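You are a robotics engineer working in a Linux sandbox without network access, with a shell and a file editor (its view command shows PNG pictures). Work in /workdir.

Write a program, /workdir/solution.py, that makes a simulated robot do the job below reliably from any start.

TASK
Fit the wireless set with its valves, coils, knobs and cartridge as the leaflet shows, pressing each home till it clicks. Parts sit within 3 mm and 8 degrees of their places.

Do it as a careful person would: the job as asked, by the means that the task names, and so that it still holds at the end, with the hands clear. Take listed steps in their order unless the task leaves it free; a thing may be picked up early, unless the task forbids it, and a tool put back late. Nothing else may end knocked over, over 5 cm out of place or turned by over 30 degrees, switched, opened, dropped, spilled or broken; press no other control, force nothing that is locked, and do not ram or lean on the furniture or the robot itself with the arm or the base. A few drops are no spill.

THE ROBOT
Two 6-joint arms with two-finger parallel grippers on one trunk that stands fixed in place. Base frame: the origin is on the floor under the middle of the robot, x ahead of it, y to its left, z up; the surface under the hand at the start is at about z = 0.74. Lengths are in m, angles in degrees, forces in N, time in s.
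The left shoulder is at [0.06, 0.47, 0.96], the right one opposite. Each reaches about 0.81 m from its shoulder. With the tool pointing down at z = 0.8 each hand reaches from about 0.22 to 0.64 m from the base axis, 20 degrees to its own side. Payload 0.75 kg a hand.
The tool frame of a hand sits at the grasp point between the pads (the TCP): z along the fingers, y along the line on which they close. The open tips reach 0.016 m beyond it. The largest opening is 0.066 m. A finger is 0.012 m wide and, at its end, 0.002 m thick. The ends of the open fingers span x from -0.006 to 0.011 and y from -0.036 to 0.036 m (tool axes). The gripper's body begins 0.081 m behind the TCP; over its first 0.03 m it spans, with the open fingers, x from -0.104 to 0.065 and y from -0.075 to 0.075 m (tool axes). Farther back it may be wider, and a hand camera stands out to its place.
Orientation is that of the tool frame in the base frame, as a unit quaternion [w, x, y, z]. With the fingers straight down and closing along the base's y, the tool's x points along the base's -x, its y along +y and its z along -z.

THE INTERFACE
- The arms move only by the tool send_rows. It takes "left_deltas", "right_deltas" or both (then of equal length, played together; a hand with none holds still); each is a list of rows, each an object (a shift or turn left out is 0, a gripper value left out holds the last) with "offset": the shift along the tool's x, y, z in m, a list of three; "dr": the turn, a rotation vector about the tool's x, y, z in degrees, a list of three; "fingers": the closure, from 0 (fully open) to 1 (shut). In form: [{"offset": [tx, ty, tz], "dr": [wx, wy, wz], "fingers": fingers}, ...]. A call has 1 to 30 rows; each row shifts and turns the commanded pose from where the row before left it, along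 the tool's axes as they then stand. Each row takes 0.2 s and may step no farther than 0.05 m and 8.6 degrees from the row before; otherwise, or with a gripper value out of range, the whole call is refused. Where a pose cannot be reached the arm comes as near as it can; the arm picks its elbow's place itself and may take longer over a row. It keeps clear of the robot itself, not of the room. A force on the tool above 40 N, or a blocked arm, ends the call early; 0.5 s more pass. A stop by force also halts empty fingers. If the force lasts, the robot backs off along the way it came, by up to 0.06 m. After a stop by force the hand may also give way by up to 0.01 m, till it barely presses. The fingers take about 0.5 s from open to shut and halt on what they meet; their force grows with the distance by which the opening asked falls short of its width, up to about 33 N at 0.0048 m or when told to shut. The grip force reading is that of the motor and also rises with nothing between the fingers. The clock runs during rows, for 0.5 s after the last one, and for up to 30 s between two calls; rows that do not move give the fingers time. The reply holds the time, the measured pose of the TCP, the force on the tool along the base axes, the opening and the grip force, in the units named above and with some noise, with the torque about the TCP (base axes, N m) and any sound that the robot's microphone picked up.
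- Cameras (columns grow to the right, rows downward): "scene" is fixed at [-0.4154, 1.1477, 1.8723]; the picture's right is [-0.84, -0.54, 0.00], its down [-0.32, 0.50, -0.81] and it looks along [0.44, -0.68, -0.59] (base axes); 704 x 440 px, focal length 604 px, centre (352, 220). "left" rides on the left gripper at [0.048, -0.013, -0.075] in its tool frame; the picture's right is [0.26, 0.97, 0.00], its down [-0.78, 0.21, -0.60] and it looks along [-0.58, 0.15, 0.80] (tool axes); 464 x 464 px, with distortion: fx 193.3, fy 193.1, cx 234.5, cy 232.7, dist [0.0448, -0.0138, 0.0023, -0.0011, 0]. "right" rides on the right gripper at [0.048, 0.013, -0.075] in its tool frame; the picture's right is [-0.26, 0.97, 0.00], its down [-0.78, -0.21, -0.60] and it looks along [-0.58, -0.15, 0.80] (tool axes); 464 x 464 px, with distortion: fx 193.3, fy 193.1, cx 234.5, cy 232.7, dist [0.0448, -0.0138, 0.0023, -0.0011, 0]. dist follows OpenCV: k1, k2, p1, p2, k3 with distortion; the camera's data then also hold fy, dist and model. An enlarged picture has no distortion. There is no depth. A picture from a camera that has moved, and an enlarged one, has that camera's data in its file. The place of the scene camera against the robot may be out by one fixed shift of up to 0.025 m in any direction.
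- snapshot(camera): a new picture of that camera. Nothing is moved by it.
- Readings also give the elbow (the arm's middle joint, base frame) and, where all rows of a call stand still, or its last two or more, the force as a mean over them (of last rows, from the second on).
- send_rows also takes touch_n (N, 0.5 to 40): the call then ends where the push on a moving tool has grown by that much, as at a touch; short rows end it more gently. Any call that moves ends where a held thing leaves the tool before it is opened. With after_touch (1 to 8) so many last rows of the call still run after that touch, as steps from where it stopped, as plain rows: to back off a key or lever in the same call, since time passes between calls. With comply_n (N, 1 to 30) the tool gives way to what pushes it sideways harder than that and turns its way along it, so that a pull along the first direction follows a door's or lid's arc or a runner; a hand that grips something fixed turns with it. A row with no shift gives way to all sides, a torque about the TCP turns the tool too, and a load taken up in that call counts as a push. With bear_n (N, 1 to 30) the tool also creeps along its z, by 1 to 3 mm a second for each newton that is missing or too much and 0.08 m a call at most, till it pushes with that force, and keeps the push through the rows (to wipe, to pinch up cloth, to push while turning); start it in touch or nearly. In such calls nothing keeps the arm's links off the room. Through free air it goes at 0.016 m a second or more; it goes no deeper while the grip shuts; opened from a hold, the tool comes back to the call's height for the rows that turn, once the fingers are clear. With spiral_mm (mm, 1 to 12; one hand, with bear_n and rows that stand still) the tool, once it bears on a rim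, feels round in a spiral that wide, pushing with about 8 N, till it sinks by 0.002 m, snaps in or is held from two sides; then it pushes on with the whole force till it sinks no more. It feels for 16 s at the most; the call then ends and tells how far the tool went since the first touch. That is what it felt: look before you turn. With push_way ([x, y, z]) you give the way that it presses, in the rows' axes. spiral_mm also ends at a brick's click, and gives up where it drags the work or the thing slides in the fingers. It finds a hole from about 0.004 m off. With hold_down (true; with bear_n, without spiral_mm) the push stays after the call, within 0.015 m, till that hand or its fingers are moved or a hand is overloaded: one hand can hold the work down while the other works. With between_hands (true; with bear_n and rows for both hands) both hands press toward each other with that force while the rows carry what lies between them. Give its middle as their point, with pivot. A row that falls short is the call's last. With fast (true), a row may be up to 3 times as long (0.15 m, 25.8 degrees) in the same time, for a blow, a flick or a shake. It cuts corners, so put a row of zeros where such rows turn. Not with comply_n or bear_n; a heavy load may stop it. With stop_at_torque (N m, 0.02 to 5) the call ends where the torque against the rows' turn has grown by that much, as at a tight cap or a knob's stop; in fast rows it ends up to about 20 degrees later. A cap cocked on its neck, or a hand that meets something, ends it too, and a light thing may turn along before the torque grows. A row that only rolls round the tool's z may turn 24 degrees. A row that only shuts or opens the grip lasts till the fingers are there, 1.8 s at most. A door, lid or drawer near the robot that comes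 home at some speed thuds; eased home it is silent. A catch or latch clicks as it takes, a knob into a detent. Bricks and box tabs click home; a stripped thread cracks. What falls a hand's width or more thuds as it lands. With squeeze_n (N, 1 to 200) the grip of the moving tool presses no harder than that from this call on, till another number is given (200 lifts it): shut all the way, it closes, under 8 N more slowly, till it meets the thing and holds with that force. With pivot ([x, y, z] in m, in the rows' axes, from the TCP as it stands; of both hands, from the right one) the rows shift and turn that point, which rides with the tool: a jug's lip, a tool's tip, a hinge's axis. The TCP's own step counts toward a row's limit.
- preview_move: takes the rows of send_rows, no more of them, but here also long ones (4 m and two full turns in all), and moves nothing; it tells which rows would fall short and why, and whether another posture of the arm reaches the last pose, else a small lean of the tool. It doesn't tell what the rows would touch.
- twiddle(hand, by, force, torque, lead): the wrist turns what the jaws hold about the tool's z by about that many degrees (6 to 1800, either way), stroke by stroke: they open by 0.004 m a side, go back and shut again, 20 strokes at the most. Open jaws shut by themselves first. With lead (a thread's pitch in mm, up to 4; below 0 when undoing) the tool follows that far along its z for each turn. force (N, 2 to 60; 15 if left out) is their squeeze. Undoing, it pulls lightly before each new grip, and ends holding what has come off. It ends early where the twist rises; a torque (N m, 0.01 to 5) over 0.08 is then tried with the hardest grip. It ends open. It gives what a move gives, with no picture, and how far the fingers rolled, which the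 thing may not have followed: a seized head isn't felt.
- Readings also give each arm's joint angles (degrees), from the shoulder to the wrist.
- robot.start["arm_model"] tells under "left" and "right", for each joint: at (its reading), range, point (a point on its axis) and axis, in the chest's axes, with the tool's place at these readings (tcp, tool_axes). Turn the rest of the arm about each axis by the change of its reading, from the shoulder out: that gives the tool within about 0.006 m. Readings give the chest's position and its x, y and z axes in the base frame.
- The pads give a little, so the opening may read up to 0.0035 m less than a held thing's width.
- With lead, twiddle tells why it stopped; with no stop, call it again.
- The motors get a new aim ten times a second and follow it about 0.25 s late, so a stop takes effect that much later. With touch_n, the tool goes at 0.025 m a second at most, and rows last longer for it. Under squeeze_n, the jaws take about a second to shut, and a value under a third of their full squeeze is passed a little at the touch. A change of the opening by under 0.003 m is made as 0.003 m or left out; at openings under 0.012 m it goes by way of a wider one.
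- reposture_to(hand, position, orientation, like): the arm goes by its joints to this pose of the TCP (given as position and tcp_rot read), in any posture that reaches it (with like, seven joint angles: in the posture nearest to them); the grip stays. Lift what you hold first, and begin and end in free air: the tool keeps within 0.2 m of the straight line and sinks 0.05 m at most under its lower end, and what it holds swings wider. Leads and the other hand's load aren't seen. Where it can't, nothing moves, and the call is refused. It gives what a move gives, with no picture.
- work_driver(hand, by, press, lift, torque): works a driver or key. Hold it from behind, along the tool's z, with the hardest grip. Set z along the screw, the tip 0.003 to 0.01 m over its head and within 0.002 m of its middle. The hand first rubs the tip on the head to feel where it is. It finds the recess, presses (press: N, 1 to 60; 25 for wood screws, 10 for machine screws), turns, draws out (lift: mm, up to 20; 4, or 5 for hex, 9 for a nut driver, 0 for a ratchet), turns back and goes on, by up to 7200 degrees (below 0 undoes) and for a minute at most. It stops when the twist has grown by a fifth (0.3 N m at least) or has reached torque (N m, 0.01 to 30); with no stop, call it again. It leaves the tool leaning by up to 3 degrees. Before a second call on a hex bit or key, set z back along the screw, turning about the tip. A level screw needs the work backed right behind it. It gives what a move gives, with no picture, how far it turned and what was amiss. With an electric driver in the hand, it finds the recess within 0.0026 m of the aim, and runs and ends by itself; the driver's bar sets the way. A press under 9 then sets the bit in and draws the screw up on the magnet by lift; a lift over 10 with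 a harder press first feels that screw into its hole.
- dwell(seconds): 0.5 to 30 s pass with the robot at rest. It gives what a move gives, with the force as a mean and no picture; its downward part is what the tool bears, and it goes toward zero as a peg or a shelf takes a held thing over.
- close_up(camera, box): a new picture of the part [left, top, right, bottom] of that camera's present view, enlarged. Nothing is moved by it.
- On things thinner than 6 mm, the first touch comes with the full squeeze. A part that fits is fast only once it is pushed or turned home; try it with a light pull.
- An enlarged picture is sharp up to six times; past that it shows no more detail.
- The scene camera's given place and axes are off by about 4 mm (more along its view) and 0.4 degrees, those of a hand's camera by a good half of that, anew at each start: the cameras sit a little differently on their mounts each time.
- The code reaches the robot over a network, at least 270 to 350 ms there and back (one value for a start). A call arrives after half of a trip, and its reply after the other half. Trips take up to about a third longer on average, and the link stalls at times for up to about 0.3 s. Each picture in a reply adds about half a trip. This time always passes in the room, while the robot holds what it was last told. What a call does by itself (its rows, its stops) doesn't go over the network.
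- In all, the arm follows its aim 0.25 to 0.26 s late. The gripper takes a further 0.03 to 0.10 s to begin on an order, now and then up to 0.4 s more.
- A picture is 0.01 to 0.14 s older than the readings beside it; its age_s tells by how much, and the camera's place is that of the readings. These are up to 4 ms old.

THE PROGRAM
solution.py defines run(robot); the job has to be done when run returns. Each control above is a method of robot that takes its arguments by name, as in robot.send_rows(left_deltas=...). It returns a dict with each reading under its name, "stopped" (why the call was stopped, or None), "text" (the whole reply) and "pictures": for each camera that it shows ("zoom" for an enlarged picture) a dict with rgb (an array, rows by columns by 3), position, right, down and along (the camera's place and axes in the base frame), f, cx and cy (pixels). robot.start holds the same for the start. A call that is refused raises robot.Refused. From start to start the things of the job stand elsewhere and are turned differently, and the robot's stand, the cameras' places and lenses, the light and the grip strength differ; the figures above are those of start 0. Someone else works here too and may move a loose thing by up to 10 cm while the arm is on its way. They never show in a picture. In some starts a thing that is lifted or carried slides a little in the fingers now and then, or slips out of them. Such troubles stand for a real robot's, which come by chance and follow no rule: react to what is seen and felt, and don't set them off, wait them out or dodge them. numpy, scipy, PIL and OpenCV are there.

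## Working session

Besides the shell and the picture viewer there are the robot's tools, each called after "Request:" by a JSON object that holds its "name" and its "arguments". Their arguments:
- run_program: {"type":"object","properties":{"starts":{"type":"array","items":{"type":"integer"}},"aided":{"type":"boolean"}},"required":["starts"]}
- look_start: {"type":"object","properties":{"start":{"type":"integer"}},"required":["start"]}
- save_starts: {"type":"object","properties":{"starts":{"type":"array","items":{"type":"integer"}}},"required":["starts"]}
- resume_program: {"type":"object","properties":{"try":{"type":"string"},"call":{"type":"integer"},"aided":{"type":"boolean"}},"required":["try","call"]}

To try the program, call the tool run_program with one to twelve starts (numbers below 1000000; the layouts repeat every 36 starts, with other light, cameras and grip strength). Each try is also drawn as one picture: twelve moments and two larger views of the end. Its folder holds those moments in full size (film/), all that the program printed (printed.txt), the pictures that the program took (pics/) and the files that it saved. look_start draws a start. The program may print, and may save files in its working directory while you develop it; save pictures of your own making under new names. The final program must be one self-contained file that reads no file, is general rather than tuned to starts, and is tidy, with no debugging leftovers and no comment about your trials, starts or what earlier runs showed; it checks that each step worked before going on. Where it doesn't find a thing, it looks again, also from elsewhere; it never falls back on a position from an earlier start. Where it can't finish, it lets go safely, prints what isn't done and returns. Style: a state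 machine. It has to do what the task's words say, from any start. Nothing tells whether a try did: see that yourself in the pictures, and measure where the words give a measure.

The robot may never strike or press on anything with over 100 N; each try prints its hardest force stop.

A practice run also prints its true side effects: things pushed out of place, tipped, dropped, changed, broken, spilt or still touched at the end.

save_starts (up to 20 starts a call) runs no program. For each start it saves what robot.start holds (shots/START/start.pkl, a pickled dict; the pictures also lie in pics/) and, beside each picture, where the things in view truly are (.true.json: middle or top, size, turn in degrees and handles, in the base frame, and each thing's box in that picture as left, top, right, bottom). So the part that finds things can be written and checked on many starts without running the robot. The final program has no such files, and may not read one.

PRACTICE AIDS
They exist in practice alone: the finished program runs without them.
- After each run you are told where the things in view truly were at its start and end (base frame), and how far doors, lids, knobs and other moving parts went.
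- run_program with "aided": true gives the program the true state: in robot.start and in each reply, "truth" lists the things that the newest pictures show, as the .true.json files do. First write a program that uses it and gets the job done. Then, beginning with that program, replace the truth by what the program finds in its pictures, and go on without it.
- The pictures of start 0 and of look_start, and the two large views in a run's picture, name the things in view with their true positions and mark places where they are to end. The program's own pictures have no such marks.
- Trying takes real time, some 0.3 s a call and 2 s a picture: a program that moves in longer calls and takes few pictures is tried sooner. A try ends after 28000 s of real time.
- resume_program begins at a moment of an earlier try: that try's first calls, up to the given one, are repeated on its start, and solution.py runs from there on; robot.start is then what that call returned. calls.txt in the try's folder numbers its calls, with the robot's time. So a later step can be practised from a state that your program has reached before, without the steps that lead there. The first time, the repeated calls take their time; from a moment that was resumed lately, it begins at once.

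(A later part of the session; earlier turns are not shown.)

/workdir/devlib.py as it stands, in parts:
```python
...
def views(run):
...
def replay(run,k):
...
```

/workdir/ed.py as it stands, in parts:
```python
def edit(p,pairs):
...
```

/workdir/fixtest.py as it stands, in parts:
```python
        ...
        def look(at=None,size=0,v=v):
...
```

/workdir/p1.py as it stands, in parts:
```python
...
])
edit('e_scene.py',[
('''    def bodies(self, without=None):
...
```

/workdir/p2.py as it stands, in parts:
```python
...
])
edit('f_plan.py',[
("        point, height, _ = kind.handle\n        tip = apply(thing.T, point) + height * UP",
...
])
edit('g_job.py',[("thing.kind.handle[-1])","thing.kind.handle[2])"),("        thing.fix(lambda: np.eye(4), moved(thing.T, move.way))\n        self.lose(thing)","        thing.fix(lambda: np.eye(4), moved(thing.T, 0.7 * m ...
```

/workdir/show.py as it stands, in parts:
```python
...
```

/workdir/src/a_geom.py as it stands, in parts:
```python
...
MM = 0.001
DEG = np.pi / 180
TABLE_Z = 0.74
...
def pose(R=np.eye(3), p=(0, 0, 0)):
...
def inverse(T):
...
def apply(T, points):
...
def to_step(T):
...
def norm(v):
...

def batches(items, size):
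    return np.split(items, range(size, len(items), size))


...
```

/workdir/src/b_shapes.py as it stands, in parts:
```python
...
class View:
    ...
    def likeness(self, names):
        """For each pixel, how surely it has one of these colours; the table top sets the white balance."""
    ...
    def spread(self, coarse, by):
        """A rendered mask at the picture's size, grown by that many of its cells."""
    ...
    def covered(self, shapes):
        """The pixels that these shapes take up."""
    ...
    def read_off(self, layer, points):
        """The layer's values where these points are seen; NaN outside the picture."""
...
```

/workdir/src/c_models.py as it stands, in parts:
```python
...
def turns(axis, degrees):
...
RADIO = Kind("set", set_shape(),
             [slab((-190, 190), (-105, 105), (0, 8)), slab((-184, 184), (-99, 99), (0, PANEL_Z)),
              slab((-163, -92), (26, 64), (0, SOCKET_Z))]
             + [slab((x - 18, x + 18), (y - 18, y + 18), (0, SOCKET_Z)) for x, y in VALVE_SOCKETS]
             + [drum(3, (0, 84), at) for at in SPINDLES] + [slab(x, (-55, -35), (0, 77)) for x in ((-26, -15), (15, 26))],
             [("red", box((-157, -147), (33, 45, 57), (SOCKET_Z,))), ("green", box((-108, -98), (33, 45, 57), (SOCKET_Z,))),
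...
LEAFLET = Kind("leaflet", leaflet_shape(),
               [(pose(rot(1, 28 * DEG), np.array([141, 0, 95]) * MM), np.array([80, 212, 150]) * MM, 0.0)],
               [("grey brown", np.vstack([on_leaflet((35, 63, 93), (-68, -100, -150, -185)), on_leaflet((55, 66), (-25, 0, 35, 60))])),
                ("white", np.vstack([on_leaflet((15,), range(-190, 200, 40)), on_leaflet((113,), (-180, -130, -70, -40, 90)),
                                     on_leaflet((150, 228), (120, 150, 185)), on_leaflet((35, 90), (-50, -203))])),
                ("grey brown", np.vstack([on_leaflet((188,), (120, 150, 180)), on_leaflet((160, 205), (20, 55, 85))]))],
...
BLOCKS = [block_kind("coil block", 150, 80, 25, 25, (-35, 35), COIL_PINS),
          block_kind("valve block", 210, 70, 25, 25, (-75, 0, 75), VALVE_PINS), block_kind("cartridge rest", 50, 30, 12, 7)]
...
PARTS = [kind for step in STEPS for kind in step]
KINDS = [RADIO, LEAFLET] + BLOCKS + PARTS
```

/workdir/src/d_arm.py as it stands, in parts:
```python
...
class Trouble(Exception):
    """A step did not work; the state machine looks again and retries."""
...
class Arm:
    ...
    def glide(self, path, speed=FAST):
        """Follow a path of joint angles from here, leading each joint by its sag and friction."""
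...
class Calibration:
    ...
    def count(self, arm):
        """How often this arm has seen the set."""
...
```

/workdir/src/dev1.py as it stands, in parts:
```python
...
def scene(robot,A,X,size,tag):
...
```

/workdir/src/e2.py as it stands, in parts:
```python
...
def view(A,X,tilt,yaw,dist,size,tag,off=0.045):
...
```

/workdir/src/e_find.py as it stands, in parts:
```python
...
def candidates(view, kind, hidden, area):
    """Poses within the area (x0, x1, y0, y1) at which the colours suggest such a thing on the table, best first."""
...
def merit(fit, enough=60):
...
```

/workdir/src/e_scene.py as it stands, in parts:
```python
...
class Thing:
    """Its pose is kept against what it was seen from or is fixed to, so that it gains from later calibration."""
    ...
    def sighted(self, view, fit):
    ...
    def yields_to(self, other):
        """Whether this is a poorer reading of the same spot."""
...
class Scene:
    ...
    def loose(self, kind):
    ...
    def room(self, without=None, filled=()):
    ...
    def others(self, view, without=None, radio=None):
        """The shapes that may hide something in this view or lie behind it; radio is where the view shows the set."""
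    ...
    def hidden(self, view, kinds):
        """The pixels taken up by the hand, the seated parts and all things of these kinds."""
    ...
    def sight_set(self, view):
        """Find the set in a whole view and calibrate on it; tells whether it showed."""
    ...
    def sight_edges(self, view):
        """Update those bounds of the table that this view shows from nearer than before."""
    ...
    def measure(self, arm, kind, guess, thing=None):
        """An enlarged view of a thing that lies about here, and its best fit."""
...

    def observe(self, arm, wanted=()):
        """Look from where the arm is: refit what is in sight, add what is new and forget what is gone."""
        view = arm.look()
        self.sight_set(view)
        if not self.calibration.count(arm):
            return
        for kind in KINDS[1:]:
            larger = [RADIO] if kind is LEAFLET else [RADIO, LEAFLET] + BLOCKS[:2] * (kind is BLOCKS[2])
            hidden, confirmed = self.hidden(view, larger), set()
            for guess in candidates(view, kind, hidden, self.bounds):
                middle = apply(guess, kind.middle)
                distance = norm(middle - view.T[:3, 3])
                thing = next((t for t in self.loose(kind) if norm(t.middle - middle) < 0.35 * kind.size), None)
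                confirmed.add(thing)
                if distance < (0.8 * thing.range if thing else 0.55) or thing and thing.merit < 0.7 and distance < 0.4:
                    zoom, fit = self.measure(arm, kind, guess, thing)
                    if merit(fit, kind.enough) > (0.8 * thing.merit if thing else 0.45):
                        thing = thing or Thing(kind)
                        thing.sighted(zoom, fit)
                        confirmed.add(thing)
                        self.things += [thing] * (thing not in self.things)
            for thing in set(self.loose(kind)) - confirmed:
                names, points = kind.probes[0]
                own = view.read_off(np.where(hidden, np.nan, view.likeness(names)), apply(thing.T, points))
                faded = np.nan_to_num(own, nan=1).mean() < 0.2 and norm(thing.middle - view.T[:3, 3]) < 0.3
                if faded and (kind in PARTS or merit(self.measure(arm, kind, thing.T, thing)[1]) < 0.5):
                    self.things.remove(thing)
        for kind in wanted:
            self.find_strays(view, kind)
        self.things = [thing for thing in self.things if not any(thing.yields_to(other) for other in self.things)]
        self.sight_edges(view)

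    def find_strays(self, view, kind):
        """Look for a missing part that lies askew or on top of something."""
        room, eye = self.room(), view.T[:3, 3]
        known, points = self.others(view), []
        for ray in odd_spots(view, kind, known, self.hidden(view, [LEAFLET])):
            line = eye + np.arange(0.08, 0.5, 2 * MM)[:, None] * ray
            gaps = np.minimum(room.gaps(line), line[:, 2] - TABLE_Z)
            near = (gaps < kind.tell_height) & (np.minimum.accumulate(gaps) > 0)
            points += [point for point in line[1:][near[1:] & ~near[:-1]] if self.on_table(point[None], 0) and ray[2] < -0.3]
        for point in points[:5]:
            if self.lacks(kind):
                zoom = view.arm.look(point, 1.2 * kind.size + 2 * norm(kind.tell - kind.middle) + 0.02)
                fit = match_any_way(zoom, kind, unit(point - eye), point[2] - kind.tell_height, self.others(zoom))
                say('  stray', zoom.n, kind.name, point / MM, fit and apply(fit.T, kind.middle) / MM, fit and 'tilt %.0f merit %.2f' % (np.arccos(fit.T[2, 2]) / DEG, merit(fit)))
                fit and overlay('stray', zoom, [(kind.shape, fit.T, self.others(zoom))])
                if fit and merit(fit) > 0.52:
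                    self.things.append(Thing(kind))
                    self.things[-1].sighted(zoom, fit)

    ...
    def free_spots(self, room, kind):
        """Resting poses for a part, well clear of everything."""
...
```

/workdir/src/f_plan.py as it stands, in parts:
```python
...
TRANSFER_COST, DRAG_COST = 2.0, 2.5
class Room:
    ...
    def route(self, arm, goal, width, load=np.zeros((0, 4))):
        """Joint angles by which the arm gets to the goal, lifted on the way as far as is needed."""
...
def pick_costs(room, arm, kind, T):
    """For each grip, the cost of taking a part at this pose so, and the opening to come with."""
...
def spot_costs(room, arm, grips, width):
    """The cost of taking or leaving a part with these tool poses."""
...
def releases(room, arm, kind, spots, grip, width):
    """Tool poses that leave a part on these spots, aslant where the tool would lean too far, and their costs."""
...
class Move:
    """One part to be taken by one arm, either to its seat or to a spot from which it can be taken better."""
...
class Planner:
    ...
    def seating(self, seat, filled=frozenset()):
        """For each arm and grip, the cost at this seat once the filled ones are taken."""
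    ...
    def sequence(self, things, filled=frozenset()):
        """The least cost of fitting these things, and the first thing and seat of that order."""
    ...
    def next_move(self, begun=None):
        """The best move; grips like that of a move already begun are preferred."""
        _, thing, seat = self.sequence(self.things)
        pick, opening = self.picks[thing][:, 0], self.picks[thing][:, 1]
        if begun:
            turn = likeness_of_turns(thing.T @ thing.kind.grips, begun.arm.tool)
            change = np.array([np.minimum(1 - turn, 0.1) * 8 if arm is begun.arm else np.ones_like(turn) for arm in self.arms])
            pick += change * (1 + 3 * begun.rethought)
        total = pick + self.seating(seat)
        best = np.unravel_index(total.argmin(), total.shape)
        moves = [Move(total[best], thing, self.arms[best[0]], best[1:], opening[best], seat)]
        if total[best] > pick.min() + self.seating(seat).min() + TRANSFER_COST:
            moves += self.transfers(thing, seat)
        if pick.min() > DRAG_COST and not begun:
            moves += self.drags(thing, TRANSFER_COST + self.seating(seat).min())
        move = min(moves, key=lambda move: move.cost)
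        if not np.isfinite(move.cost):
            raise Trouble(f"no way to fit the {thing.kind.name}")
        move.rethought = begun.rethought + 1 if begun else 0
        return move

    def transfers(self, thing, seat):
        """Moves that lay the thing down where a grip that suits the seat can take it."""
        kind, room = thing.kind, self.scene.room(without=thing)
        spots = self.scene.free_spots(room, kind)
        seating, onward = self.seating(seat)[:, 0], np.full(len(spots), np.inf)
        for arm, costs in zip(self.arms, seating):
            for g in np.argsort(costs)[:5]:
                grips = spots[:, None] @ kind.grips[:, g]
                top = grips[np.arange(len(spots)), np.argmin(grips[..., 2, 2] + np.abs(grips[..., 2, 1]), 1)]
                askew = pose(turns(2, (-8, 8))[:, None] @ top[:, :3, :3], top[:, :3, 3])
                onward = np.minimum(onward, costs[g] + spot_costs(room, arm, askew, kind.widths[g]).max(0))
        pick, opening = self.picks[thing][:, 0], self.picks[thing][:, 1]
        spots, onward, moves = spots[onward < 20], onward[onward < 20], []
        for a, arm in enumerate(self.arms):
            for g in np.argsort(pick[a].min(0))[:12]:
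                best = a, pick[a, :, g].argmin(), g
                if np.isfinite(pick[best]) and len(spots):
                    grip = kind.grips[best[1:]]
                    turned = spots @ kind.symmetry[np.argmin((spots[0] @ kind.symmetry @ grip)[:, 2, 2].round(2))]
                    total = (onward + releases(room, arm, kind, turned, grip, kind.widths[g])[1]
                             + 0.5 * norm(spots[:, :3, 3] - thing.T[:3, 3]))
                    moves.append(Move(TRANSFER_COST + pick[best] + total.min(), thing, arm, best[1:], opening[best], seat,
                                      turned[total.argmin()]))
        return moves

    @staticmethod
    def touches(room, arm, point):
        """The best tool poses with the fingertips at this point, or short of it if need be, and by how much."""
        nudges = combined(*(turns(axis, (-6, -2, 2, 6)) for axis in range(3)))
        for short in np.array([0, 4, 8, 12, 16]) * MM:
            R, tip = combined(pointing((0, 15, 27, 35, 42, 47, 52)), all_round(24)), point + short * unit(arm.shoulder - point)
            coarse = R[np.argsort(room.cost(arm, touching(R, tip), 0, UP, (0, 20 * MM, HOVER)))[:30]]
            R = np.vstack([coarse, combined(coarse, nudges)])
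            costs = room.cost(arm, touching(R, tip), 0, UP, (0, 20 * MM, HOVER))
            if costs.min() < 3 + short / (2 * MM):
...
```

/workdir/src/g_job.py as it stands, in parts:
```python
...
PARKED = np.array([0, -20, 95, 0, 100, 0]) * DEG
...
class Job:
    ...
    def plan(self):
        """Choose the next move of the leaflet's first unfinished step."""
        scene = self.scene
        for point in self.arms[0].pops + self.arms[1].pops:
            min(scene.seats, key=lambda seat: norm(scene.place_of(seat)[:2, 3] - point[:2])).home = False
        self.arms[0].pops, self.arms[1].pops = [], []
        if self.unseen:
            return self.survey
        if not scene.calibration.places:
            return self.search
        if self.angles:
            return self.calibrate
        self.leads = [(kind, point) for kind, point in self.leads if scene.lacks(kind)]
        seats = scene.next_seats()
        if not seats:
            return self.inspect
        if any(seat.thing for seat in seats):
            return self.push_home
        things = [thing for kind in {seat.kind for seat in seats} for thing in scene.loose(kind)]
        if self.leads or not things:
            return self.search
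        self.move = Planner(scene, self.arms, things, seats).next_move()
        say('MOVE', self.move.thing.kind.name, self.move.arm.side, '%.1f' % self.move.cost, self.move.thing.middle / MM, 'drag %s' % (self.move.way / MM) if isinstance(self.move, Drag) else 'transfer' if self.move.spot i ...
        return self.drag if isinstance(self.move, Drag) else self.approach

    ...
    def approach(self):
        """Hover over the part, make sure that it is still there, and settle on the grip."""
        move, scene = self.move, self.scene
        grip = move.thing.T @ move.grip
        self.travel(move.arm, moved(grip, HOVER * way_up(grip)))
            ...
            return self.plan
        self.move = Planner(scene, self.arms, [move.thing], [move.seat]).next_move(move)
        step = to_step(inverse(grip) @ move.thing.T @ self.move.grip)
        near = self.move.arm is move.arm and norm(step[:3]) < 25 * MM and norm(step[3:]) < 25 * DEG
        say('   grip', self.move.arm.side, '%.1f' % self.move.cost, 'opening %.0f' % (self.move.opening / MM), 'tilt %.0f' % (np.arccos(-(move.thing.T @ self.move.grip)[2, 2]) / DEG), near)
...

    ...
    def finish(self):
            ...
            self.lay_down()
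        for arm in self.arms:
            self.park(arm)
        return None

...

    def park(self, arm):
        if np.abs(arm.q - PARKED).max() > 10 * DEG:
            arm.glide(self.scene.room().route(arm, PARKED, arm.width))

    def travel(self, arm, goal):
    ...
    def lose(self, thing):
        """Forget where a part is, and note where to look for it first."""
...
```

View /workdir/runs/041_start65/film.png

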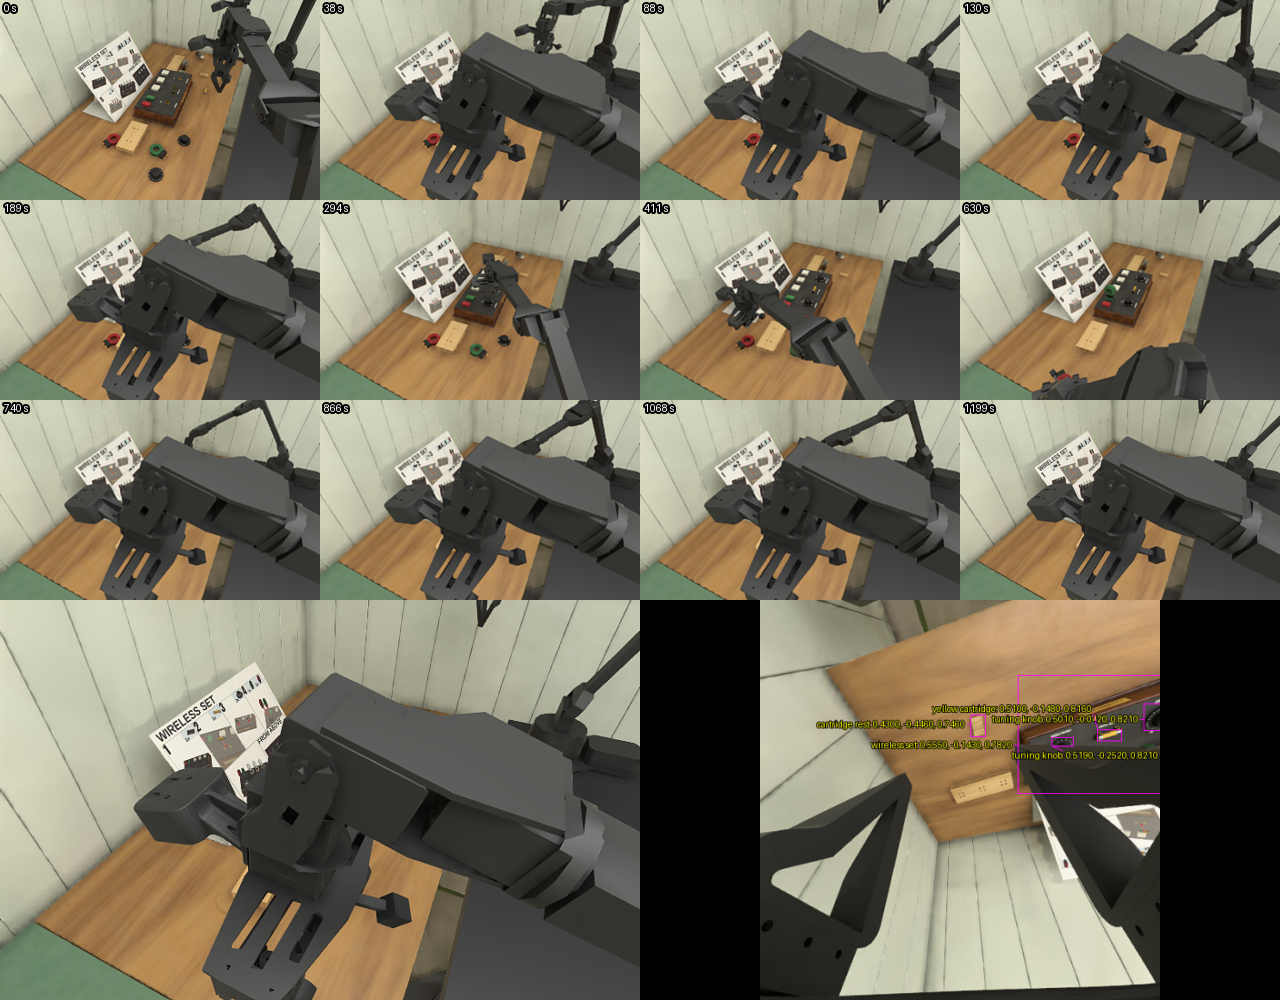

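```bash
cd /workdir; grep -n "def " devlib.py; ls *.py; grep -n "plans.pkl" *.py | head
```

```text
6:def draw(view,shape,T,others=(),scale=2,im=None):
16:def tile(ims,cols,out='/workdir/v/m.png',labels=None):
23:def log(run): return pickle.load(open(f'/workdir/runs/{run}/log.pkl','rb'))
24:def tool_pose(r,s): return pose(Rotation.from_quat(np.roll(r[s+'_tcp_rot'],-1)).as_matrix(),r[s+'_position'])
25:def truth(n):
31:def views(run):
39:def hand(v): return (gripper_shape(v.width),v.T@inverse(v.arm.nominal_mount@from_step(v.d['errors'][6:])))
40:def replay(run,k):
armcal.py
ba.py
clipcal.py
cls.py
coilcal.py
devlib.py
ed.py
fix2.py
fix3.py
fixtest.py
known.py
lay.py
mem.py
mont.py
mv.py
oddtest.py
ortho.py
p1.py
p2.py
partcal.py
partcal2.py
plantest.py
rect.py
setcal.py
setcal2.py
setcal3.py
setcal4.py
show.py
sm.py
solution.py
surv.py
sysid.py
t.py
t1.py
t2.py
t3.py
t4.py
t5.py
t6.py
t7.py
devlib.py:41:    D=pickle.load(open(f'/workdir/runs/{run}/plans.pkl','rb'))[k];n=int(run.split('start')[1]);KN={k.name:k for k in KINDS}
fixtest.py:8:    n=int(run.split('start')[1]);arms,V=views(run);D=pickle.load(open(f'runs/{run}/plans.pkl','rb'))[0]
known.py:4:    n=int(d.split('start')[1]);P=pickle.load(open(d+'/plans.pkl','rb'));tr=truth(n%36);o=[]
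solution.py:2155:    pickle.dump(PLANS,open('plans.pkl','wb'));say('  planner',len(PLANS)-1);_pinit(self,scene,arms,things,seats)
```

```bash
cd /workdir; cat devlib.py | head -70
```

```text
import sys,pickle,glob,json
sys.path.insert(0,'/workdir/src')
import numpy as np
np.set_printoptions(precision=3,suppress=True,linewidth=170)
for _f in sorted(glob.glob('/workdir/src/[a-h]_*.py')): exec(compile(open(_f).read(),_f,'exec'))
def draw(view,shape,T,others=(),scale=2,im=None):
    if im is None: im=cv2.resize(view.rgb,None,fx=scale,fy=scale,interpolation=cv2.INTER_CUBIC)
    e=Edges(view,shape,T,others)
    if len(e.points)<2: return im
    at,sure=e.search(T,2.5);p=e.pixels(T)
    for a,b,s in zip(p,at,sure):
        ok=s>.3 and np.linalg.norm(a-b)<1.5
        x,y=((a+.5)*scale).astype(int)
        im[max(y-1,0):y+1,max(x-1,0):x+1]=(0,255,255) if ok else (255,0,255)
    return im
def tile(ims,cols,out='/workdir/v/m.png',labels=None):
    h=max(i.shape[0] for i in ims);w=max(i.shape[1] for i in ims);W=np.zeros((h*((len(ims)+cols-1)//cols),w*cols,3),'u1')
    for k,i in enumerate(ims):
        i=np.ascontiguousarray(i)
        if labels: cv2.putText(i,str(labels[k]),(4,16),0,.5,(255,255,0),1,cv2.LINE_AA)
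        W[h*(k//cols):h*(k//cols)+i.shape[0],w*(k%cols):w*(k%cols)+i.shape[1]]=i
    cv2.imwrite(out,W[...,::-1])
def log(run): return pickle.load(open(f'/workdir/runs/{run}/log.pkl','rb'))
def tool_pose(r,s): return pose(Rotation.from_quat(np.roll(r[s+'_tcp_rot'],-1)).as_matrix(),r[s+'_position'])
def truth(n):
    th=[]
    for f in sorted(glob.glob(f'/workdir/shots/{n%36}/pics/*.true.json')):
        for t in json.load(open(f))['things']:
            if not any(t['name']==u['name'] and np.allclose(t['centre'],u['centre'],atol=.003) for u in th): th.append(t)
    return th
def views(run):
    n=int(run.split('start')[1])
    class Rb: start=pickle.load(open(f'/workdir/shots/{n%36}/start.pkl','rb'))
    arms={s:Arm(Rb,s) for s in('left','right')};V=[]
    for k,d in enumerate(pickle.load(open(f'/workdir/runs/{run}/views.pkl','rb'))):
        v=View(dict(rgb=cv2.imdecode(d['jpg'],1),f=d['f'],cx=d['centre'][0]+.5,cy=d['centre'][1]+.5,right=[1,0,0],down=[0,1,0],along=[0,0,1],position=[0,0,0]))
        v.T,v.arm,v.read,v.width,v.d,v.n=d['T'],arms[d['side']],d['read'],d['width'],d,k;V.append(v)
    return list(arms.values()),V
def hand(v): return (gripper_shape(v.width),v.T@inverse(v.arm.nominal_mount@from_step(v.d['errors'][6:])))
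def replay(run,k):
    D=pickle.load(open(f'/workdir/runs/{run}/plans.pkl','rb'))[k];n=int(run.split('start')[1]);KN={k.name:k for k in KINDS}
    class Rb: start=pickle.load(open(f'/workdir/shots/{n%36}/start.pkl','rb'))
    arms=[Arm(Rb,s) for s in('left','right')];sc=Scene(arms);sc.bounds=D['bounds'];sc.calibration.places=[D['place']]
    for a,(e,r,m) in zip(arms,D['arms']): a.errors,a.read,a.mishaps=e,r,m
    for name,T,s in D['things']:
        t=Thing(KN[name]);t.fix(lambda:np.eye(4),T);sc.things.append(t)
        if s is not None: t.seat=sc.seats[s];t.seat.thing=t
    for s,h in zip(sc.seats,D['home']): s.home=h
    return arms,sc,Planner(sc,arms,[sc.things[i] for i in D['pick']],[sc.seats[i] for i in D['seats']])
```

```bash
cd /workdir; cat > t8.py <<'E'
from devlib import *
devlib=sys.modules['devlib']
run=sys.argv[1]
for k in map(int,sys.argv[2:]):
    arms,sc,P=replay(run,k)
    print('plan',k,'bounds',sc.bounds,'place',sc.calibration.places,'err',[a.errors[:6]/DEG for a in arms])
    print([(t.kind.name,(t.middle/MM).round()) for t in sc.things if t.kind is LEAFLET])
    for t in P.things: print(' pick',t.kind.name,P.picks[t][:,0].min((1,2)))
    for s in P.seats:
        for f in [frozenset()]+[frozenset([o]) for o in P.seats if o is not s]:
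            c=P.seating(s,f)[:,0];print(' seat',s.kind.name,len(f),c.min(1),np.isfinite(c).sum(1))
    print(P.sequence(P.things))
    _,t,s=P.sequence(P.things);print([(m.arm.side,round(m.cost,1)) for m in P.transfers(t,s)])
E
python3 t8.py 041_start5 7 9 11 13; ./sm.py 038 | grep start5;  grep -n "planner\|MOVE\|TROUBLE" runs/038_start5/trace.txt | head -40 | grep -B1 coil
```

```text
plan 7 bounds [ 0.182  0.877 -0.647  0.543] place [array([ 0.414, -0.095,  3.067])] err [array([-0.744,  0.252, -0.32 ,  1.479,  0.082, -1.949]), array([ 0.696, -0.317,  0.569, -2.491,  0.181,  1.911])]
[('leaflet', array([ 748., -117.,  873.]))]
 pick red coil [ 0. inf]
 pick green coil [ 0. inf]
 seat red coil 0 [  inf 0.028] [ 0 23]
 seat red coil 1 [  inf 1.361] [ 0 23]
 seat green coil 0 [  inf 0.028] [ 0 25]
 seat green coil 1 [  inf 0.028] [ 0 25]
(np.float64(3.933890941403561), <devlib.Thing object at 0x7fa6aa32a060>, <devlib.Seat object at 0x7fa6aa32a2c0>)
[('left', np.float64(6.8)), ('left', np.float64(8.4)), ('left', np.float64(inf)), ('left', np.float64(10.7)), ('left', np.float64(7.3)), ('left', np.float64(7.3)), ('left', np.float64(7.1)), ('left', np.float64(10.8)), ('left', np.float64(8.0)), ('left', np.float64(11.0)), ('left', np.float64(inf)), ('left', np.float64(inf))]
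plan 9 bounds [ 0.182  0.877 -0.647  0.543] place [array([ 0.414, -0.095,  3.067])] err [array([-0.744,  0.252, -0.32 ,  1.479,  0.082, -1.949]), array([ 0.696, -0.317,  0.569, -2.491,  0.181,  1.911])]
[('leaflet', array([ 748., -117.,  873.]))]
 pick red coil [0.    0.175]
 pick green coil [ 0. inf]
 seat red coil 0 [  inf 0.028] [ 0 23]
 seat red coil 1 [  inf 1.361] [ 0 23]
 seat green coil 0 [  inf 0.028] [ 0 25]
 seat green coil 1 [  inf 0.028] [ 0 25]
(np.float64(3.933891665543082), <devlib.Thing object at 0x7fa6a9f44d10>, <devlib.Seat object at 0x7fa6aa29ec60>)
[('left', np.float64(6.7)), ('left', np.float64(6.7)), ('left', np.float64(6.7)), ('left', np.float64(6.7)), ('left', np.float64(6.7)), ('left', np.float64(6.7)), ('left', np.float64(6.7)), ('left', np.float64(6.7)), ('left', np.float64(6.7)), ('left', np.float64(6.7)), ('left', np.float64(6.7)), ('left', np.float64(6.7)), ('right', np.float64(2.6)), ('right', np.float64(2.6)), ('right', np.float64(2.6)), ('right', np.float64(2.7)), ('right', np.float64(2.8)), ('right', np.float64(2.8)), ('right', np.float64(3.0)), ('right', np.float64(3.0)), ('right', np.float64(3.2)), ('right', np.float64(3.0)), ('right', np.float64(3.2)), ('right', np.float64(3.2))]
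plan 11 bounds [ 0.172  0.877 -0.647  0.543] place [array([ 0.414, -0.095,  3.067])] err [array([-0.744,  0.252, -0.32 ,  1.479,  0.082, -1.949]), array([ 0.696, -0.317,  0.569, -2.491,  0.181,  1.911])]
[('leaflet', array([ 748., -117.,  873.]))]
 pick red coil [inf  0.]
 pick green coil [ 0. inf]
 pick green coil [1.053   inf]
 seat red coil 0 [  inf 0.028] [ 0 23]
 seat red coil 1 [  inf 1.361] [ 0 23]
 seat green coil 0 [  inf 0.028] [ 0 25]
 seat green coil 1 [  inf 0.028] [ 0 25]
(np.float64(1.9767682725230067), <devlib.Thing object at 0x7fa6a9f5c4d0>, <devlib.Seat object at 0x7fa6c46937f0>)
[('right', np.float64(2.0)), ('right', np.float64(2.0)), ('right', np.float64(2.0)), ('right', np.float64(2.0)), ('right', np.float64(2.0)), ('right', np.float64(2.0)), ('right', np.float64(2.0)), ('right', np.float64(2.0)), ('right', np.float64(2.0)), ('right', np.float64(2.0)), ('right', np.float64(2.0)), ('right', np.float64(2.0))]
plan 13 bounds [ 0.172  0.877 -0.647  0.543] place [array([ 0.414, -0.095,  3.067])] err [array([-0.744,  0.252, -0.32 ,  1.479,  0.082, -1.949]), array([ 0.696, -0.317,  0.569, -2.491,  0.181,  1.911])]
[('leaflet', array([ 748., -117.,  873.]))]
 pick green coil [ 0. inf]
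 pick green coil [1.053   inf]
 seat green coil 0 [  inf 0.028] [ 0 25]
(np.float64(1.9466736036283383), <devlib.Thing object at 0x7fa6a9f5ccd0>, <devlib.Seat object at 0x7fa6aa3277e0>)
[('left', np.float64(inf)), ('left', np.float64(inf)), ('left', np.float64(inf)), ('left', np.float64(inf)), ('left', np.float64(inf)), ('left', np.float64(inf)), ('left', np.float64(inf)), ('left', np.float64(inf)), ('left', np.float64(inf)), ('left', np.float64(inf)), ('left', np.float64(inf)), ('left', np.float64(inf))]
038_start5  Creep×5(z2.9 m0.76 no)P(z2.8 m0.81 no) Klep* Klepp* >Rl_ >Rr_ Rrep* !no way to fit green coil! >Gl_ Grep* ~Vr~S Vreepp* Vreepp* Vreepp* I cpu145 | 
298:  planner 6
299:MOVE red coil left 6.1 [381.7 336.6 750.2] transfer
--
331:  planner 8
332:MOVE red coil right 3.0 [283.9 207.5 747.4] transfer
--
364:  planner 10
365:MOVE red coil right 0.1 [ 573.7 -351.1  747.8] 
--
417:  planner 12
418:TROUBLE no way to fit the green coil
421:  planner 13
422:MOVE green coil left 6.3 [508.9 240.3 746.9] transfer
--
462:  planner 16
463:MOVE green coil right 2.6 [294.3 227.5 747.6] 
```

```bash
cd /workdir; grep -n "measure.*green" runs/041_start5/trace.txt; cat > t9.py <<'E'
from devlib import *
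import time
run=sys.argv[1];k=int(sys.argv[2])
arms,sc,P=replay(run,k)
print([(t.kind.name,(t.middle/MM).round()) for t in sc.things])
_,t,s=P.sequence(P.things)
kind=t.kind;room=sc.room(without=t);spots=sc.free_spots(room,kind);print(len(spots),(apply(spots,kind.middle)[::12,:2]/MM).round().tolist())
t0=time.time()
for T in spots[::12][:14]:
    print((apply(T,kind.middle)/MM).round(),[round(pick_costs(room,a,kind,T)[0].min(),1) for a in arms])
print(time.time()-t0)
E
python3 t9.py 041_start5 13
```

```text
17:  measure 11 green coil [512.5 240.9 747.5] merit 0.74 
251:  measure 137 green coil [507.8 239.  747.9] merit 0.84 known
398:  measure 204 green coil [562.5 263.  741.9] merit 0.83 
[('knob', array([522., -57., 820.])), ('green coil', array([508., 240., 748.])), ('coil block', array([426., 192., 753.])), ('red coil', array([ 562., -151.,  847.])), ('knob', array([313., -42., 820.])), ('leaflet', array([ 748., -117.,  873.])), ('cartridge rest', array([ 370., -348.,  743.])), ('valve', array([ 408., -384.,  757.])), ('valve', array([ 287., -290.,  759.])), ('valve block', array([ 470., -421.,  752.])), ('valve', array([ 403., -528.,  759.])), ('cartridge', array([417., -50., 818.])), ('green coil', array([562., 263., 742.]))]
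600 [[569.0, 89.0], [289.0, 129.0], [569.0, 129.0], [289.0, 189.0], [289.0, 249.0], [609.0, 149.0], [309.0, 89.0], [289.0, 309.0], [529.0, 69.0], [269.0, 89.0], [349.0, 349.0], [429.0, 369.0], [289.0, 389.0], [509.0, 389.0], [609.0, 389.0], [609.0, 89.0], [529.0, 109.0], [609.0, -411.0], [249.0, 149.0], [349.0, 429.0], [609.0, 49.0], [489.0, 69.0], [429.0, 449.0], [549.0, 449.0], [289.0, -451.0], [349.0, 69.0], [569.0, 49.0], [529.0, 169.0], [329.0, 149.0], [609.0, -491.0], [449.0, 69.0], [409.0, 69.0], [289.0, -531.0], [229.0, 69.0], [269.0, 469.0], [549.0, -271.0], [569.0, -351.0], [389.0, -271.0], [269.0, -371.0], [309.0, 49.0], [449.0, -251.0], [529.0, 29.0], [229.0, 209.0], [269.0, 49.0], [249.0, -231.0], [489.0, 29.0], [569.0, -571.0], [509.0, 229.0], [449.0, 29.0], [229.0, 269.0]]
[569.  89. 749.] [np.float64(0.0), np.float64(inf)]
[289. 129. 749.] [np.float64(0.0), np.float64(0.0)]
[569. 129. 749.] [np.float64(0.0), np.float64(inf)]
[289. 189. 749.] [np.float64(0.0), np.float64(0.4)]
[289. 249. 749.] [np.float64(0.0), np.float64(inf)]
[609. 149. 749.] [np.float64(0.0), np.float64(inf)]
[309.  89. 749.] [np.float64(0.0), np.float64(0.0)]
[289. 309. 749.] [np.float64(0.0), np.float64(inf)]
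[529.  69. 749.] [np.float64(0.0), np.float64(inf)]
[269.  89. 749.] [np.float64(0.0), np.float64(0.4)]
[349. 349. 749.] [np.float64(0.0), np.float64(inf)]
[429. 369. 749.] [np.float64(0.0), np.float64(inf)]
[289. 389. 749.] [np.float64(0.0), np.float64(inf)]
[509. 389. 749.] [np.float64(0.0), np.float64(inf)]
1.5863535404205322
```

```bash
cd /workdir; python3 plantest.py > /tmp/plan_old.txt 2>&1 & 
cd /workdir; sleep 5; python3 - <<'E'
from ed import edit
edit('f_plan.py',[(('    def transfers(self, thing, seat):','    @staticmethod\n    def touches'),
'''    def onward(self, room, kind, spots, seat):
        """The cost of getting a part from each of these spots to its seat, if need be by way of one more spot."""
        onward = np.full(len(spots), np.inf)
        for arm, costs in zip(self.arms, self.seating(seat)[:, 0]):
            for g in np.r_[np.argsort(costs)[:5], some(np.flatnonzero(np.isinf(kind.costs)), 12)]:
                grips = spots[:, None] @ kind.grips[:, g]
                top = grips[np.arange(len(spots)), np.argmin(grips[..., 2, 2] + np.abs(grips[..., 2, 1]), 1)]
                askew = pose(turns(2, (-8, 8))[:, None] @ top[:, :3, :3], top[:, :3, 3])
                rest = min(costs[g], costs.min() + TRANSFER_COST + 1)
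                onward = np.minimum(onward, rest + spot_costs(room, arm, askew, kind.widths[g]).max(0))
        return onward

    def transfers(self, thing, seat):
        """Moves that lay the thing down where it can be taken better."""
        kind, room = thing.kind, self.scene.room(without=thing)
        spots = self.scene.free_spots(room, kind)
        onward, moves = self.onward(room, kind, spots, seat), []
        spots, onward = spots[onward < 20], onward[onward < 20]
        for arm, (pick, opening) in zip(self.arms, self.picks[thing]) if len(spots) else ():
            costs = pick.min(0)
            for g in np.union1d(np.argsort(costs)[:8], some(np.flatnonzero(costs < costs.min() + 1), 24)):
                best = pick[:, g].argmin(), g
                if np.isfinite(costs[g]):
                    grip = kind.grips[best]
                    turned = spots @ kind.symmetry[np.argmin((spots[0] @ kind.symmetry @ grip)[:, 2, 2].round(2))]
                    total = (TRANSFER_COST + costs[g] + onward + 0.5 * norm(spots[:, :3, 3] - thing.T[:3, 3])
                             + releases(room, arm, kind, turned, grip, kind.widths[g])[1])
                    moves.append(Move(total.min(), thing, arm, best, opening[best], seat, turned[total.argmin()]))
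        return moves

''')])
edit('a_geom.py',[('''def batches(items, size):''','''def some(items, most):
    """At most that many of the items, evenly spread."""
    return items[np.linspace(0, len(items), min(most, len(items)), endpoint=False).astype(int)]


def batches(items, size):''')])
E
cat ed.py; grep -n "def touches" -B3 src/f_plan.py; time python3 t8.py 041_start5 7 9 13 | grep -v "pick\|seat"; wait
```

```text
def edit(p,pairs):
    p='/workdir/src/'+p;s=open(p).read()
    for a,b in pairs:
        if isinstance(a,tuple):
            i=s.index(a[0]);j=s.index(a[1],i) if a[1] else len(s);s=s[:i]+b+s[j:]
        else:
            assert a in s,a
            s=s.replace(a,b)
    open(p,'w').write(s)
241-        return moves
242-
243-    @staticmethod
244:    def touches(room, arm, point):
plan 7 bounds [ 0.182  0.877 -0.647  0.543] place [array([ 0.414, -0.095,  3.067])] err [array([-0.744,  0.252, -0.32 ,  1.479,  0.082, -1.949]), array([ 0.696, -0.317,  0.569, -2.491,  0.181,  1.911])]
[('leaflet', array([ 748., -117.,  873.]))]
(np.float64(3.933890941403561), <devlib.Thing object at 0x7fe224a32060>, <devlib.Seat object at 0x7fe224a322c0>)
[('left', np.float64(5.7)), ('left', np.float64(5.8)), ('left', np.float64(5.7)), ('left', np.float64(5.7)), ('left', np.float64(5.7)), ('left', np.float64(5.7)), ('left', np.float64(5.7)), ('left', np.float64(5.7)), ('left', np.float64(5.7)), ('left', np.float64(5.7)), ('left', np.float64(5.7)), ('left', np.float64(5.7)), ('left', np.float64(5.7)), ('left', np.float64(5.7)), ('left', np.float64(5.7)), ('left', np.float64(5.7)), ('left', np.float64(5.7)), ('left', np.float64(5.7)), ('left', np.float64(5.7)), ('left', np.float64(5.7)), ('left', np.float64(5.7)), ('left', np.float64(5.9)), ('left', np.float64(5.7)), ('left', np.float64(6.1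)), ('left', np.float64(5.9)), ('left', np.float64(5.7)), ('left', np.float64(5.7)), ('left', np.float64(5.7)), ('left', np.float64(5.9)), ('left', np.float64(5.9)), ('left', np.float64(6.5)), ('left', np.float64(8.4))]
plan 9 bounds [ 0.182  0.877 -0.647  0.543] place [array([ 0.414, -0.095,  3.067])] err [array([-0.744,  0.252, -0.32 ,  1.479,  0.082, -1.949]), array([ 0.696, -0.317,  0.569, -2.491,  0.181,  1.911])]
[('leaflet', array([ 748., -117.,  873.]))]
(np.float64(3.933891665543082), <devlib.Thing object at 0x7fe2246acd10>, <devlib.Seat object at 0x7fe2249aae40>)
[('left', np.float64(6.5)), ('left', np.float64(5.6)), ('left', np.float64(6.1)), ('left', np.float64(5.6)), ('left', np.float64(5.6)), ('left', np.float64(5.9)), ('left', np.float64(5.6)), ('left', np.float64(5.6)), ('left', np.float64(5.6)), ('left', np.float64(6.6)), ('left', np.float64(5.9)), ('left', np.float64(5.7)), ('left', np.float64(6.1)), ('left', np.float64(5.6)), ('left', np.float64(5.6)), ('left', np.float64(5.9)), ('left', np.float64(5.6)), ('left', np.float64(5.6)), ('left', np.float64(5.6)), ('left', np.float64(5.6)), ('left', np.float64(5.8)), ('left', np.float64(5.6)), ('left', np.float64(5.6)), ('left', np.float64(5.6)), ('left', np.float64(5.6)), ('left', np.float64(5.6)), ('left', np.float64(6.0)), ('left', np.float64(5.6)), ('left', np.float64(5.8)), ('left', np.float64(5.6)), ('left', np.float64(5.6)), ('right', np.float64(2.8)), ('right', np.float64(2.6)), ('right', np.float64(3.0)), ('right', np.float64(3.0)), ('right', np.float64(3.3)), ('right', np.float64(2.6)), ('right', np.float64(3.2)), ('right', np.float64(2.8)), ('right', np.float64(2.7)), ('right', np.float64(3.2)), ('right', np.float64(3.3)), ('right', np.float64(3.0)), ('right', np.float64(2.6)), ('right', np.float64(3.2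)), ('right', np.float64(3.2))]
plan 13 bounds [ 0.172  0.877 -0.647  0.543] place [array([ 0.414, -0.095,  3.067])] err [array([-0.744,  0.252, -0.32 ,  1.479,  0.082, -1.949]), array([ 0.696, -0.317,  0.569, -2.491,  0.181,  1.911])]
[('leaflet', array([ 748., -117.,  873.]))]
(np.float64(1.9466736036283383), <devlib.Thing object at 0x7fe2246883d0>, <devlib.Seat object at 0x7fe224645a90>)
[('left', np.float64(6.6)), ('left', np.float64(6.3)), ('left', np.float64(5.6)), ('left', np.float64(5.5)), ('left', np.float64(5.6)), ('left', np.float64(5.5)), ('left', np.float64(5.8)), ('left', np.float64(5.6)), ('left', np.float64(5.8)), ('left', np.float64(5.7)), ('left', np.float64(5.6)), ('left', np.float64(5.6)), ('left', np.float64(5.5)), ('left', np.float64(6.6)), ('left', np.float64(5.5)), ('left', np.float64(5.5)), ('left', np.float64(5.8)), ('left', np.float64(5.7)), ('left', np.float64(5.8)), ('left', np.float64(5.5)), ('left', np.float64(5.8)), ('left', np.float64(5.8)), ('left', np.float64(5.5)), ('left', np.float64(5.5)), ('left', np.float64(5.8)), ('left', np.float64(5.5)), ('left', np.float64(5.6)), ('left', np.float64(5.5)), ('left', np.float64(6.5)), ('left', np.float64(5.7))]
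real	0m25.017s
user	0m24.008s
sys	0m0.275s
```

```bash
cd /workdir; python3 - <<'E'
from ed import edit
edit('f_plan.py',[('''        if not np.isfinite(move.cost):
            raise Trouble(f"no way to fit the {thing.kind.name}")
''','')])
edit('g_job.py',[('''        return self.drag if isinstance''','''        if np.isinf(self.move.cost):
            self.lose(self.move.thing)
            raise Trouble(f"no way to fit the {self.move.thing.kind.name}")
        return self.drag if isinstance'''),
('''        step = to_step(inverse(grip) @ move.thing.T @ self.move.grip)
''','''        if np.isinf(self.move.cost):
            raise Trouble(f"no way to take the {move.thing.kind.name}")
        step = to_step(inverse(grip) @ move.thing.T @ self.move.grip)
'''),
('''        for arm in self.arms:
            self.park(arm)
        return None''','''        for arm in self.arms:
            self.park(arm, inward=30 * DEG)
        return None'''),
('''    def park(self, arm):
        if np.abs(arm.q - PARKED).max() > 10 * DEG:
            arm.glide(self.scene.room().route(arm, PARKED, arm.width))
''','''    def park(self, arm, inward=0.0):
        goal = PARKED - np.eye(6)[0] * inward * np.sign(arm.shoulder[1])
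        if np.abs(arm.q - goal).max() > 10 * DEG:
            arm.glide(self.scene.room().route(arm, goal, arm.width))
''')])
edit('e_scene.py',[('''                if distance < (0.8 * thing.range if thing else 0.55) or thing and thing.merit < 0.7 and distance < 0.4:
''','''                if thing:
                    telling = distance < 0.8 * thing.range or thing.merit < 0.7 and distance < 0.4
                else:
                    telling = distance < min(0.55, 2.5 * (view.T[2, 3] - TABLE_Z))
                if telling:
''')])
E
python3 - <<'E'
from devlib import *
arms,V=views('041_start5');print(V[204].T[:3,3],norm(V[204].T[:3,3]-(.51,.24,.75)))
E
grep -n "rest\|MOVE\|TROUBLE\|drawn\|on handle" runs/041_start27/trace.txt | cut -c1-150 | tail -42; cat /tmp/plan_old.txt
```

```text
[0.266 0.077 0.823] 0.3017772369516401
44:  measure 32 cartridge rest [238.  484.  743.5] merit 0.00 
45:  measure 33 cartridge rest [250.  460.  743.5] merit 0.00 
59:  measure 44 cartridge rest [242.1 -53.2 744. ] merit 0.01 
60:  measure 45 cartridge rest [ 334.8 -347.8  740.1] merit 0.93 
96:  measure 72 cartridge rest [ 328.1 -335.   743.6] merit 0.19 
112:   cartridge rest [ 337.  -345.8  744.2] 0.93 
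148:MOVE cartridge right 2.6 [ 349.4 -425.9  744.7] 
155:  measure 89 cartridge rest [ 325.7 -343.4  741.8] merit 0.44 
156:  measure 90 cartridge rest [ 338.1 -342.7  741. ] merit 0.89 known
226:MOVE knob left 0.4 [235.4 186.5 751.5] 
274:MOVE knob left 0.0 [321.1 342.3 750.9] 
281:  measure 143 cartridge rest [279.9 336.6 744.4] merit 0.01 
282:  measure 144 cartridge rest [277.3 366.6 746.3] merit 0.02 
340:MOVE green coil left 0.0 [308.8 407.2 748.4] 
347:  measure 175 cartridge rest [310.  497.5 743.5] merit 0.00 
348:  measure 176 cartridge rest [286.  477.5 743.5] merit 0.00 
395:MOVE red coil left 2.1 [239.1   3.1 750.5] transfer
402:  measure 201 cartridge rest [241.2  81.2 743.6] merit 0.00 
403:  measure 202 cartridge rest [234.  101.5 743.5] merit 0.00 
429:MOVE red coil left 0.0 [286.1 253.6 748.9] 
436:  measure 216 cartridge rest [282.  337.5 743.5] merit 0.00 
437:  measure 217 cartridge rest [282.  361.5 743.5] merit 0.00 
503:MOVE valve right 2.3 [ 367.5 -515.4  755.1] transfer
522:TROUBLE the valve has moved
526:MOVE valve right 2.4 [ 368.1 -515.9  754.3] transfer
533:  measure 262 cartridge rest [ 337.4 -424.5  744.2] merit 0.00 
534:  measure 263 cartridge rest [ 286.  -442.5  743.5] merit 0.00 
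545:MOVE valve right 0.3 [ 572.8 -260.5  756.2] 
552:  measure 276 cartridge rest [ 546.  -186.5  743.5] merit 0.00 
553:  measure 277 cartridge rest [ 534.  -214.5  743.5] merit 0.00 
554:  measure 278 cartridge rest [ 348.8 -344.5  738.2] merit 0.09 known
619:MOVE valve right 0.1 [ 416.8 -537.6  757.9] 
626:  measure 311 cartridge rest [ 363.8 -438.7  742.3] merit 0.00 
627:  measure 312 cartridge rest [ 386.8 -463.9  741.6] merit 0.06 
695:MOVE valve right 5.1 [ 377.6 -362.7  755.4] drag [-47.9   1.6   0. ]
699:   on handle [-0.1 -0.3  0.2] [ 1.7 -0.9  2.8]
700:   drawn [ 6.7 -1.4  1. ]
708:  measure 348 cartridge rest [ 315.4 -330.2  741.7] merit 0.00 
709:  measure 349 cartridge rest [ 318.3 -355.5  738.3] merit 0.07 
715:MOVE valve right 0.2 [ 362.2 -362.7  757.1] 
722:  measure 358 cartridge rest [ 332.  -322.7  745. ] merit 0.27 
723:  measure 359 cartridge rest [ 324.8 -333.5  740. ] merit 0.01 
0 6s
1 19s
2 ~Gl35:6.1 9s
3 7s
4 >Kr45:4.2 6s
5 >Rl75:6.9 >Gl90:6.9 >Vr75:6.2 12s
6 8s
7 ~Vr48:5.1 12s
8 ~Gl110:11.5 11s
9 ~Kl70:5.6 >Vr90:3.3 14s
10 11s
11 Gl59:3.1 3s
12 5s
13 9s
14 Vr40:3.7 10s
15 >Rl105:7.3 Rl59:5.3 >Vr135:4.9 13s
16 9s
17 Vr60:4.7 >Vr90:5.6 11s
18 >Rr103:5.5 Rr40:3.4 10s
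19 8s
20 10s
21 >Kl45:8.3 Rl66:3.4 6s
22 6s
23 10s
24 ~Vr48:5.5 11s
25 8s
26 7s
27 >Vr90:5.5 10s
28 5s
29 >Rl86:4.7 8s
30 5s
31 7s
32 ~Kl70:5.5 >Vr120:4.7 14s
33 4s
34 7s
35 7s
```

```bash
cd /workdir; ./show.py 4 041_start27:278,348,358,90
```

```text
(no output)
```

View /workdir/v/m.png

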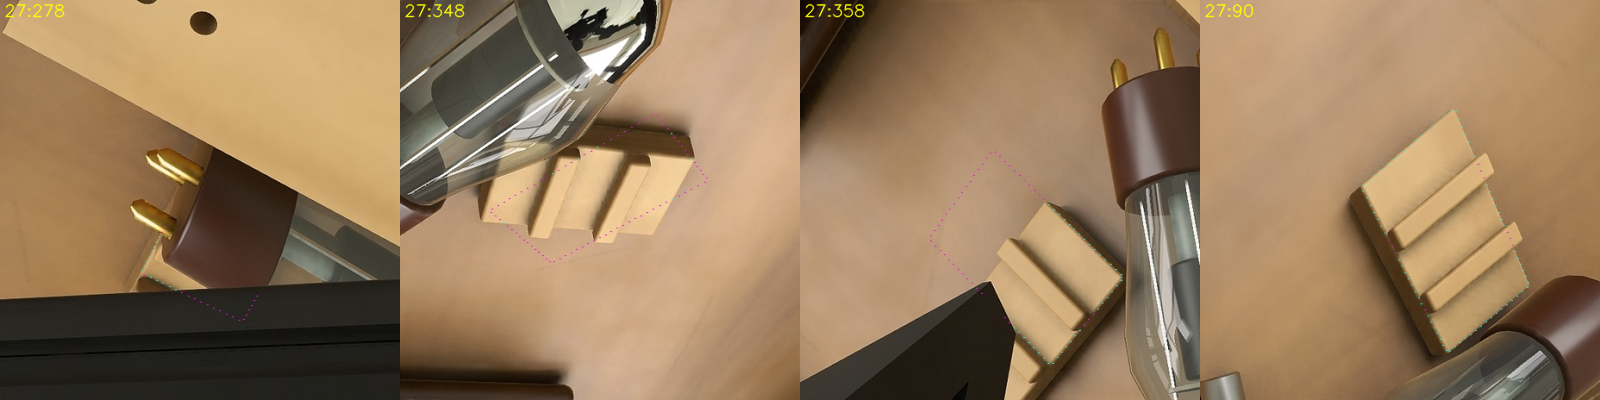

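```bash
cd /workdir; python3 - <<'E'
from ed import edit
edit('e_scene.py',[(('    def observe(self, arm, wanted=()):','    def find_strays'),
'''    def observe(self, arm, wanted=()):
        """Look from where the arm is: refit what is in sight, add what is new and forget what is gone."""
        view = arm.look()
        self.sight_set(view)
        if not self.calibration.count(arm):
            return
        for kind in KINDS[1:]:
            larger = [RADIO] if kind is LEAFLET else [RADIO, LEAFLET] + BLOCKS[:2] * (kind is BLOCKS[2])
            seen = [self.follow_up(view, kind, guess)
                    for guess in candidates(view, kind, self.hidden(view, larger), self.bounds)]
            for thing in self.loose(kind):
                if thing not in seen and self.is_gone(view, thing):
                    self.things.remove(thing)
        for kind in wanted:
            self.find_strays(view, kind)
        self.things = [thing for thing in self.things if not any(thing.yields_to(other) for other in self.things)]
        self.sight_edges(view)

    def follow_up(self, view, kind, guess):
        """The thing at a pose that the view suggests, if there is one; it is measured where that may tell more."""
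        middle, eye = apply(guess, kind.middle), view.T[:3, 3]
        thing = next((t for t in self.loose(kind) if norm(t.middle - middle) < 0.35 * kind.size), None)
        if thing:
            farthest, least = max(0.8 * thing.range, 0.4 * (thing.merit < 0.7)), 0.8 * thing.merit
        else:
            farthest, least = min(0.55, 2.5 * (eye[2] - TABLE_Z)), 0.45
        if norm(middle - eye) < farthest:
            zoom, fit = self.measure(view.arm, kind, guess, thing)
            if merit(fit, kind.enough) > least:
                if not thing:
                    thing = Thing(kind)
                    self.things.append(thing)
                thing.sighted(zoom, fit)
        return thing

    def is_gone(self, view, thing):
        """Whether the thing fails to show where this view has a clear sight of its place."""
        names, points = thing.kind.probes[0]
        if norm(thing.middle - view.T[:3, 3]) > 0.3:
            return False
        layer = np.where(view.covered(self.others(view, thing)), 1, view.likeness(names))
        faded = np.nan_to_num(view.read_off(layer, apply(thing.T, points)), nan=1).mean() < 0.2
        return faded and (thing.kind in PARTS or merit(self.measure(view.arm, thing.kind, thing.T, thing)[1]) < 0.5)

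''')])
E
(python3 plantest.py > /tmp/plan_new.txt 2>&1 & python3 fixtest.py 041 > /tmp/a.txt 2>&1; wait); paste /tmp/plan_old.txt /tmp/plan_new.txt | column -t -s$'\t'; cat /tmp/a.txt
```

```text
Still running in the background as job /tmp/bash_jobs.1000/97d55ff25cf5 (pid 30665).
```

```bash
cat /tmp/bash_jobs.1000/97d55ff25cf5/stdout /tmp/bash_jobs.1000/97d55ff25cf5/stderr
```

```text
041_start5    lea:(74 -11)/0.81          coi:3/0.81                 val:3/0.99                 car:2/0.77                 43
041_start23   lea:10/0.94                coi:15/0.93                val:6/0.99                 car:8/0.85                 36
041_start27   lea:10/0.81                coi:6/1.00                 val:8/1.00                 car:8/0.80                 41
041_start35   lea:(75 -10)/0.83          coi:3/0.79                 val:7/1.00                 car:6/0.57                 35
041_start38   lea:(81 -11)/0.76          coi:12/1.00                val:(54 -49)/0.95          car:--                     40
041_start65   lea:(80 -8)/0.77           coi:6/0.79                 val:(64 -47)/0.98          car:4/0.81                 41
bash: line 587: column: command not found
```

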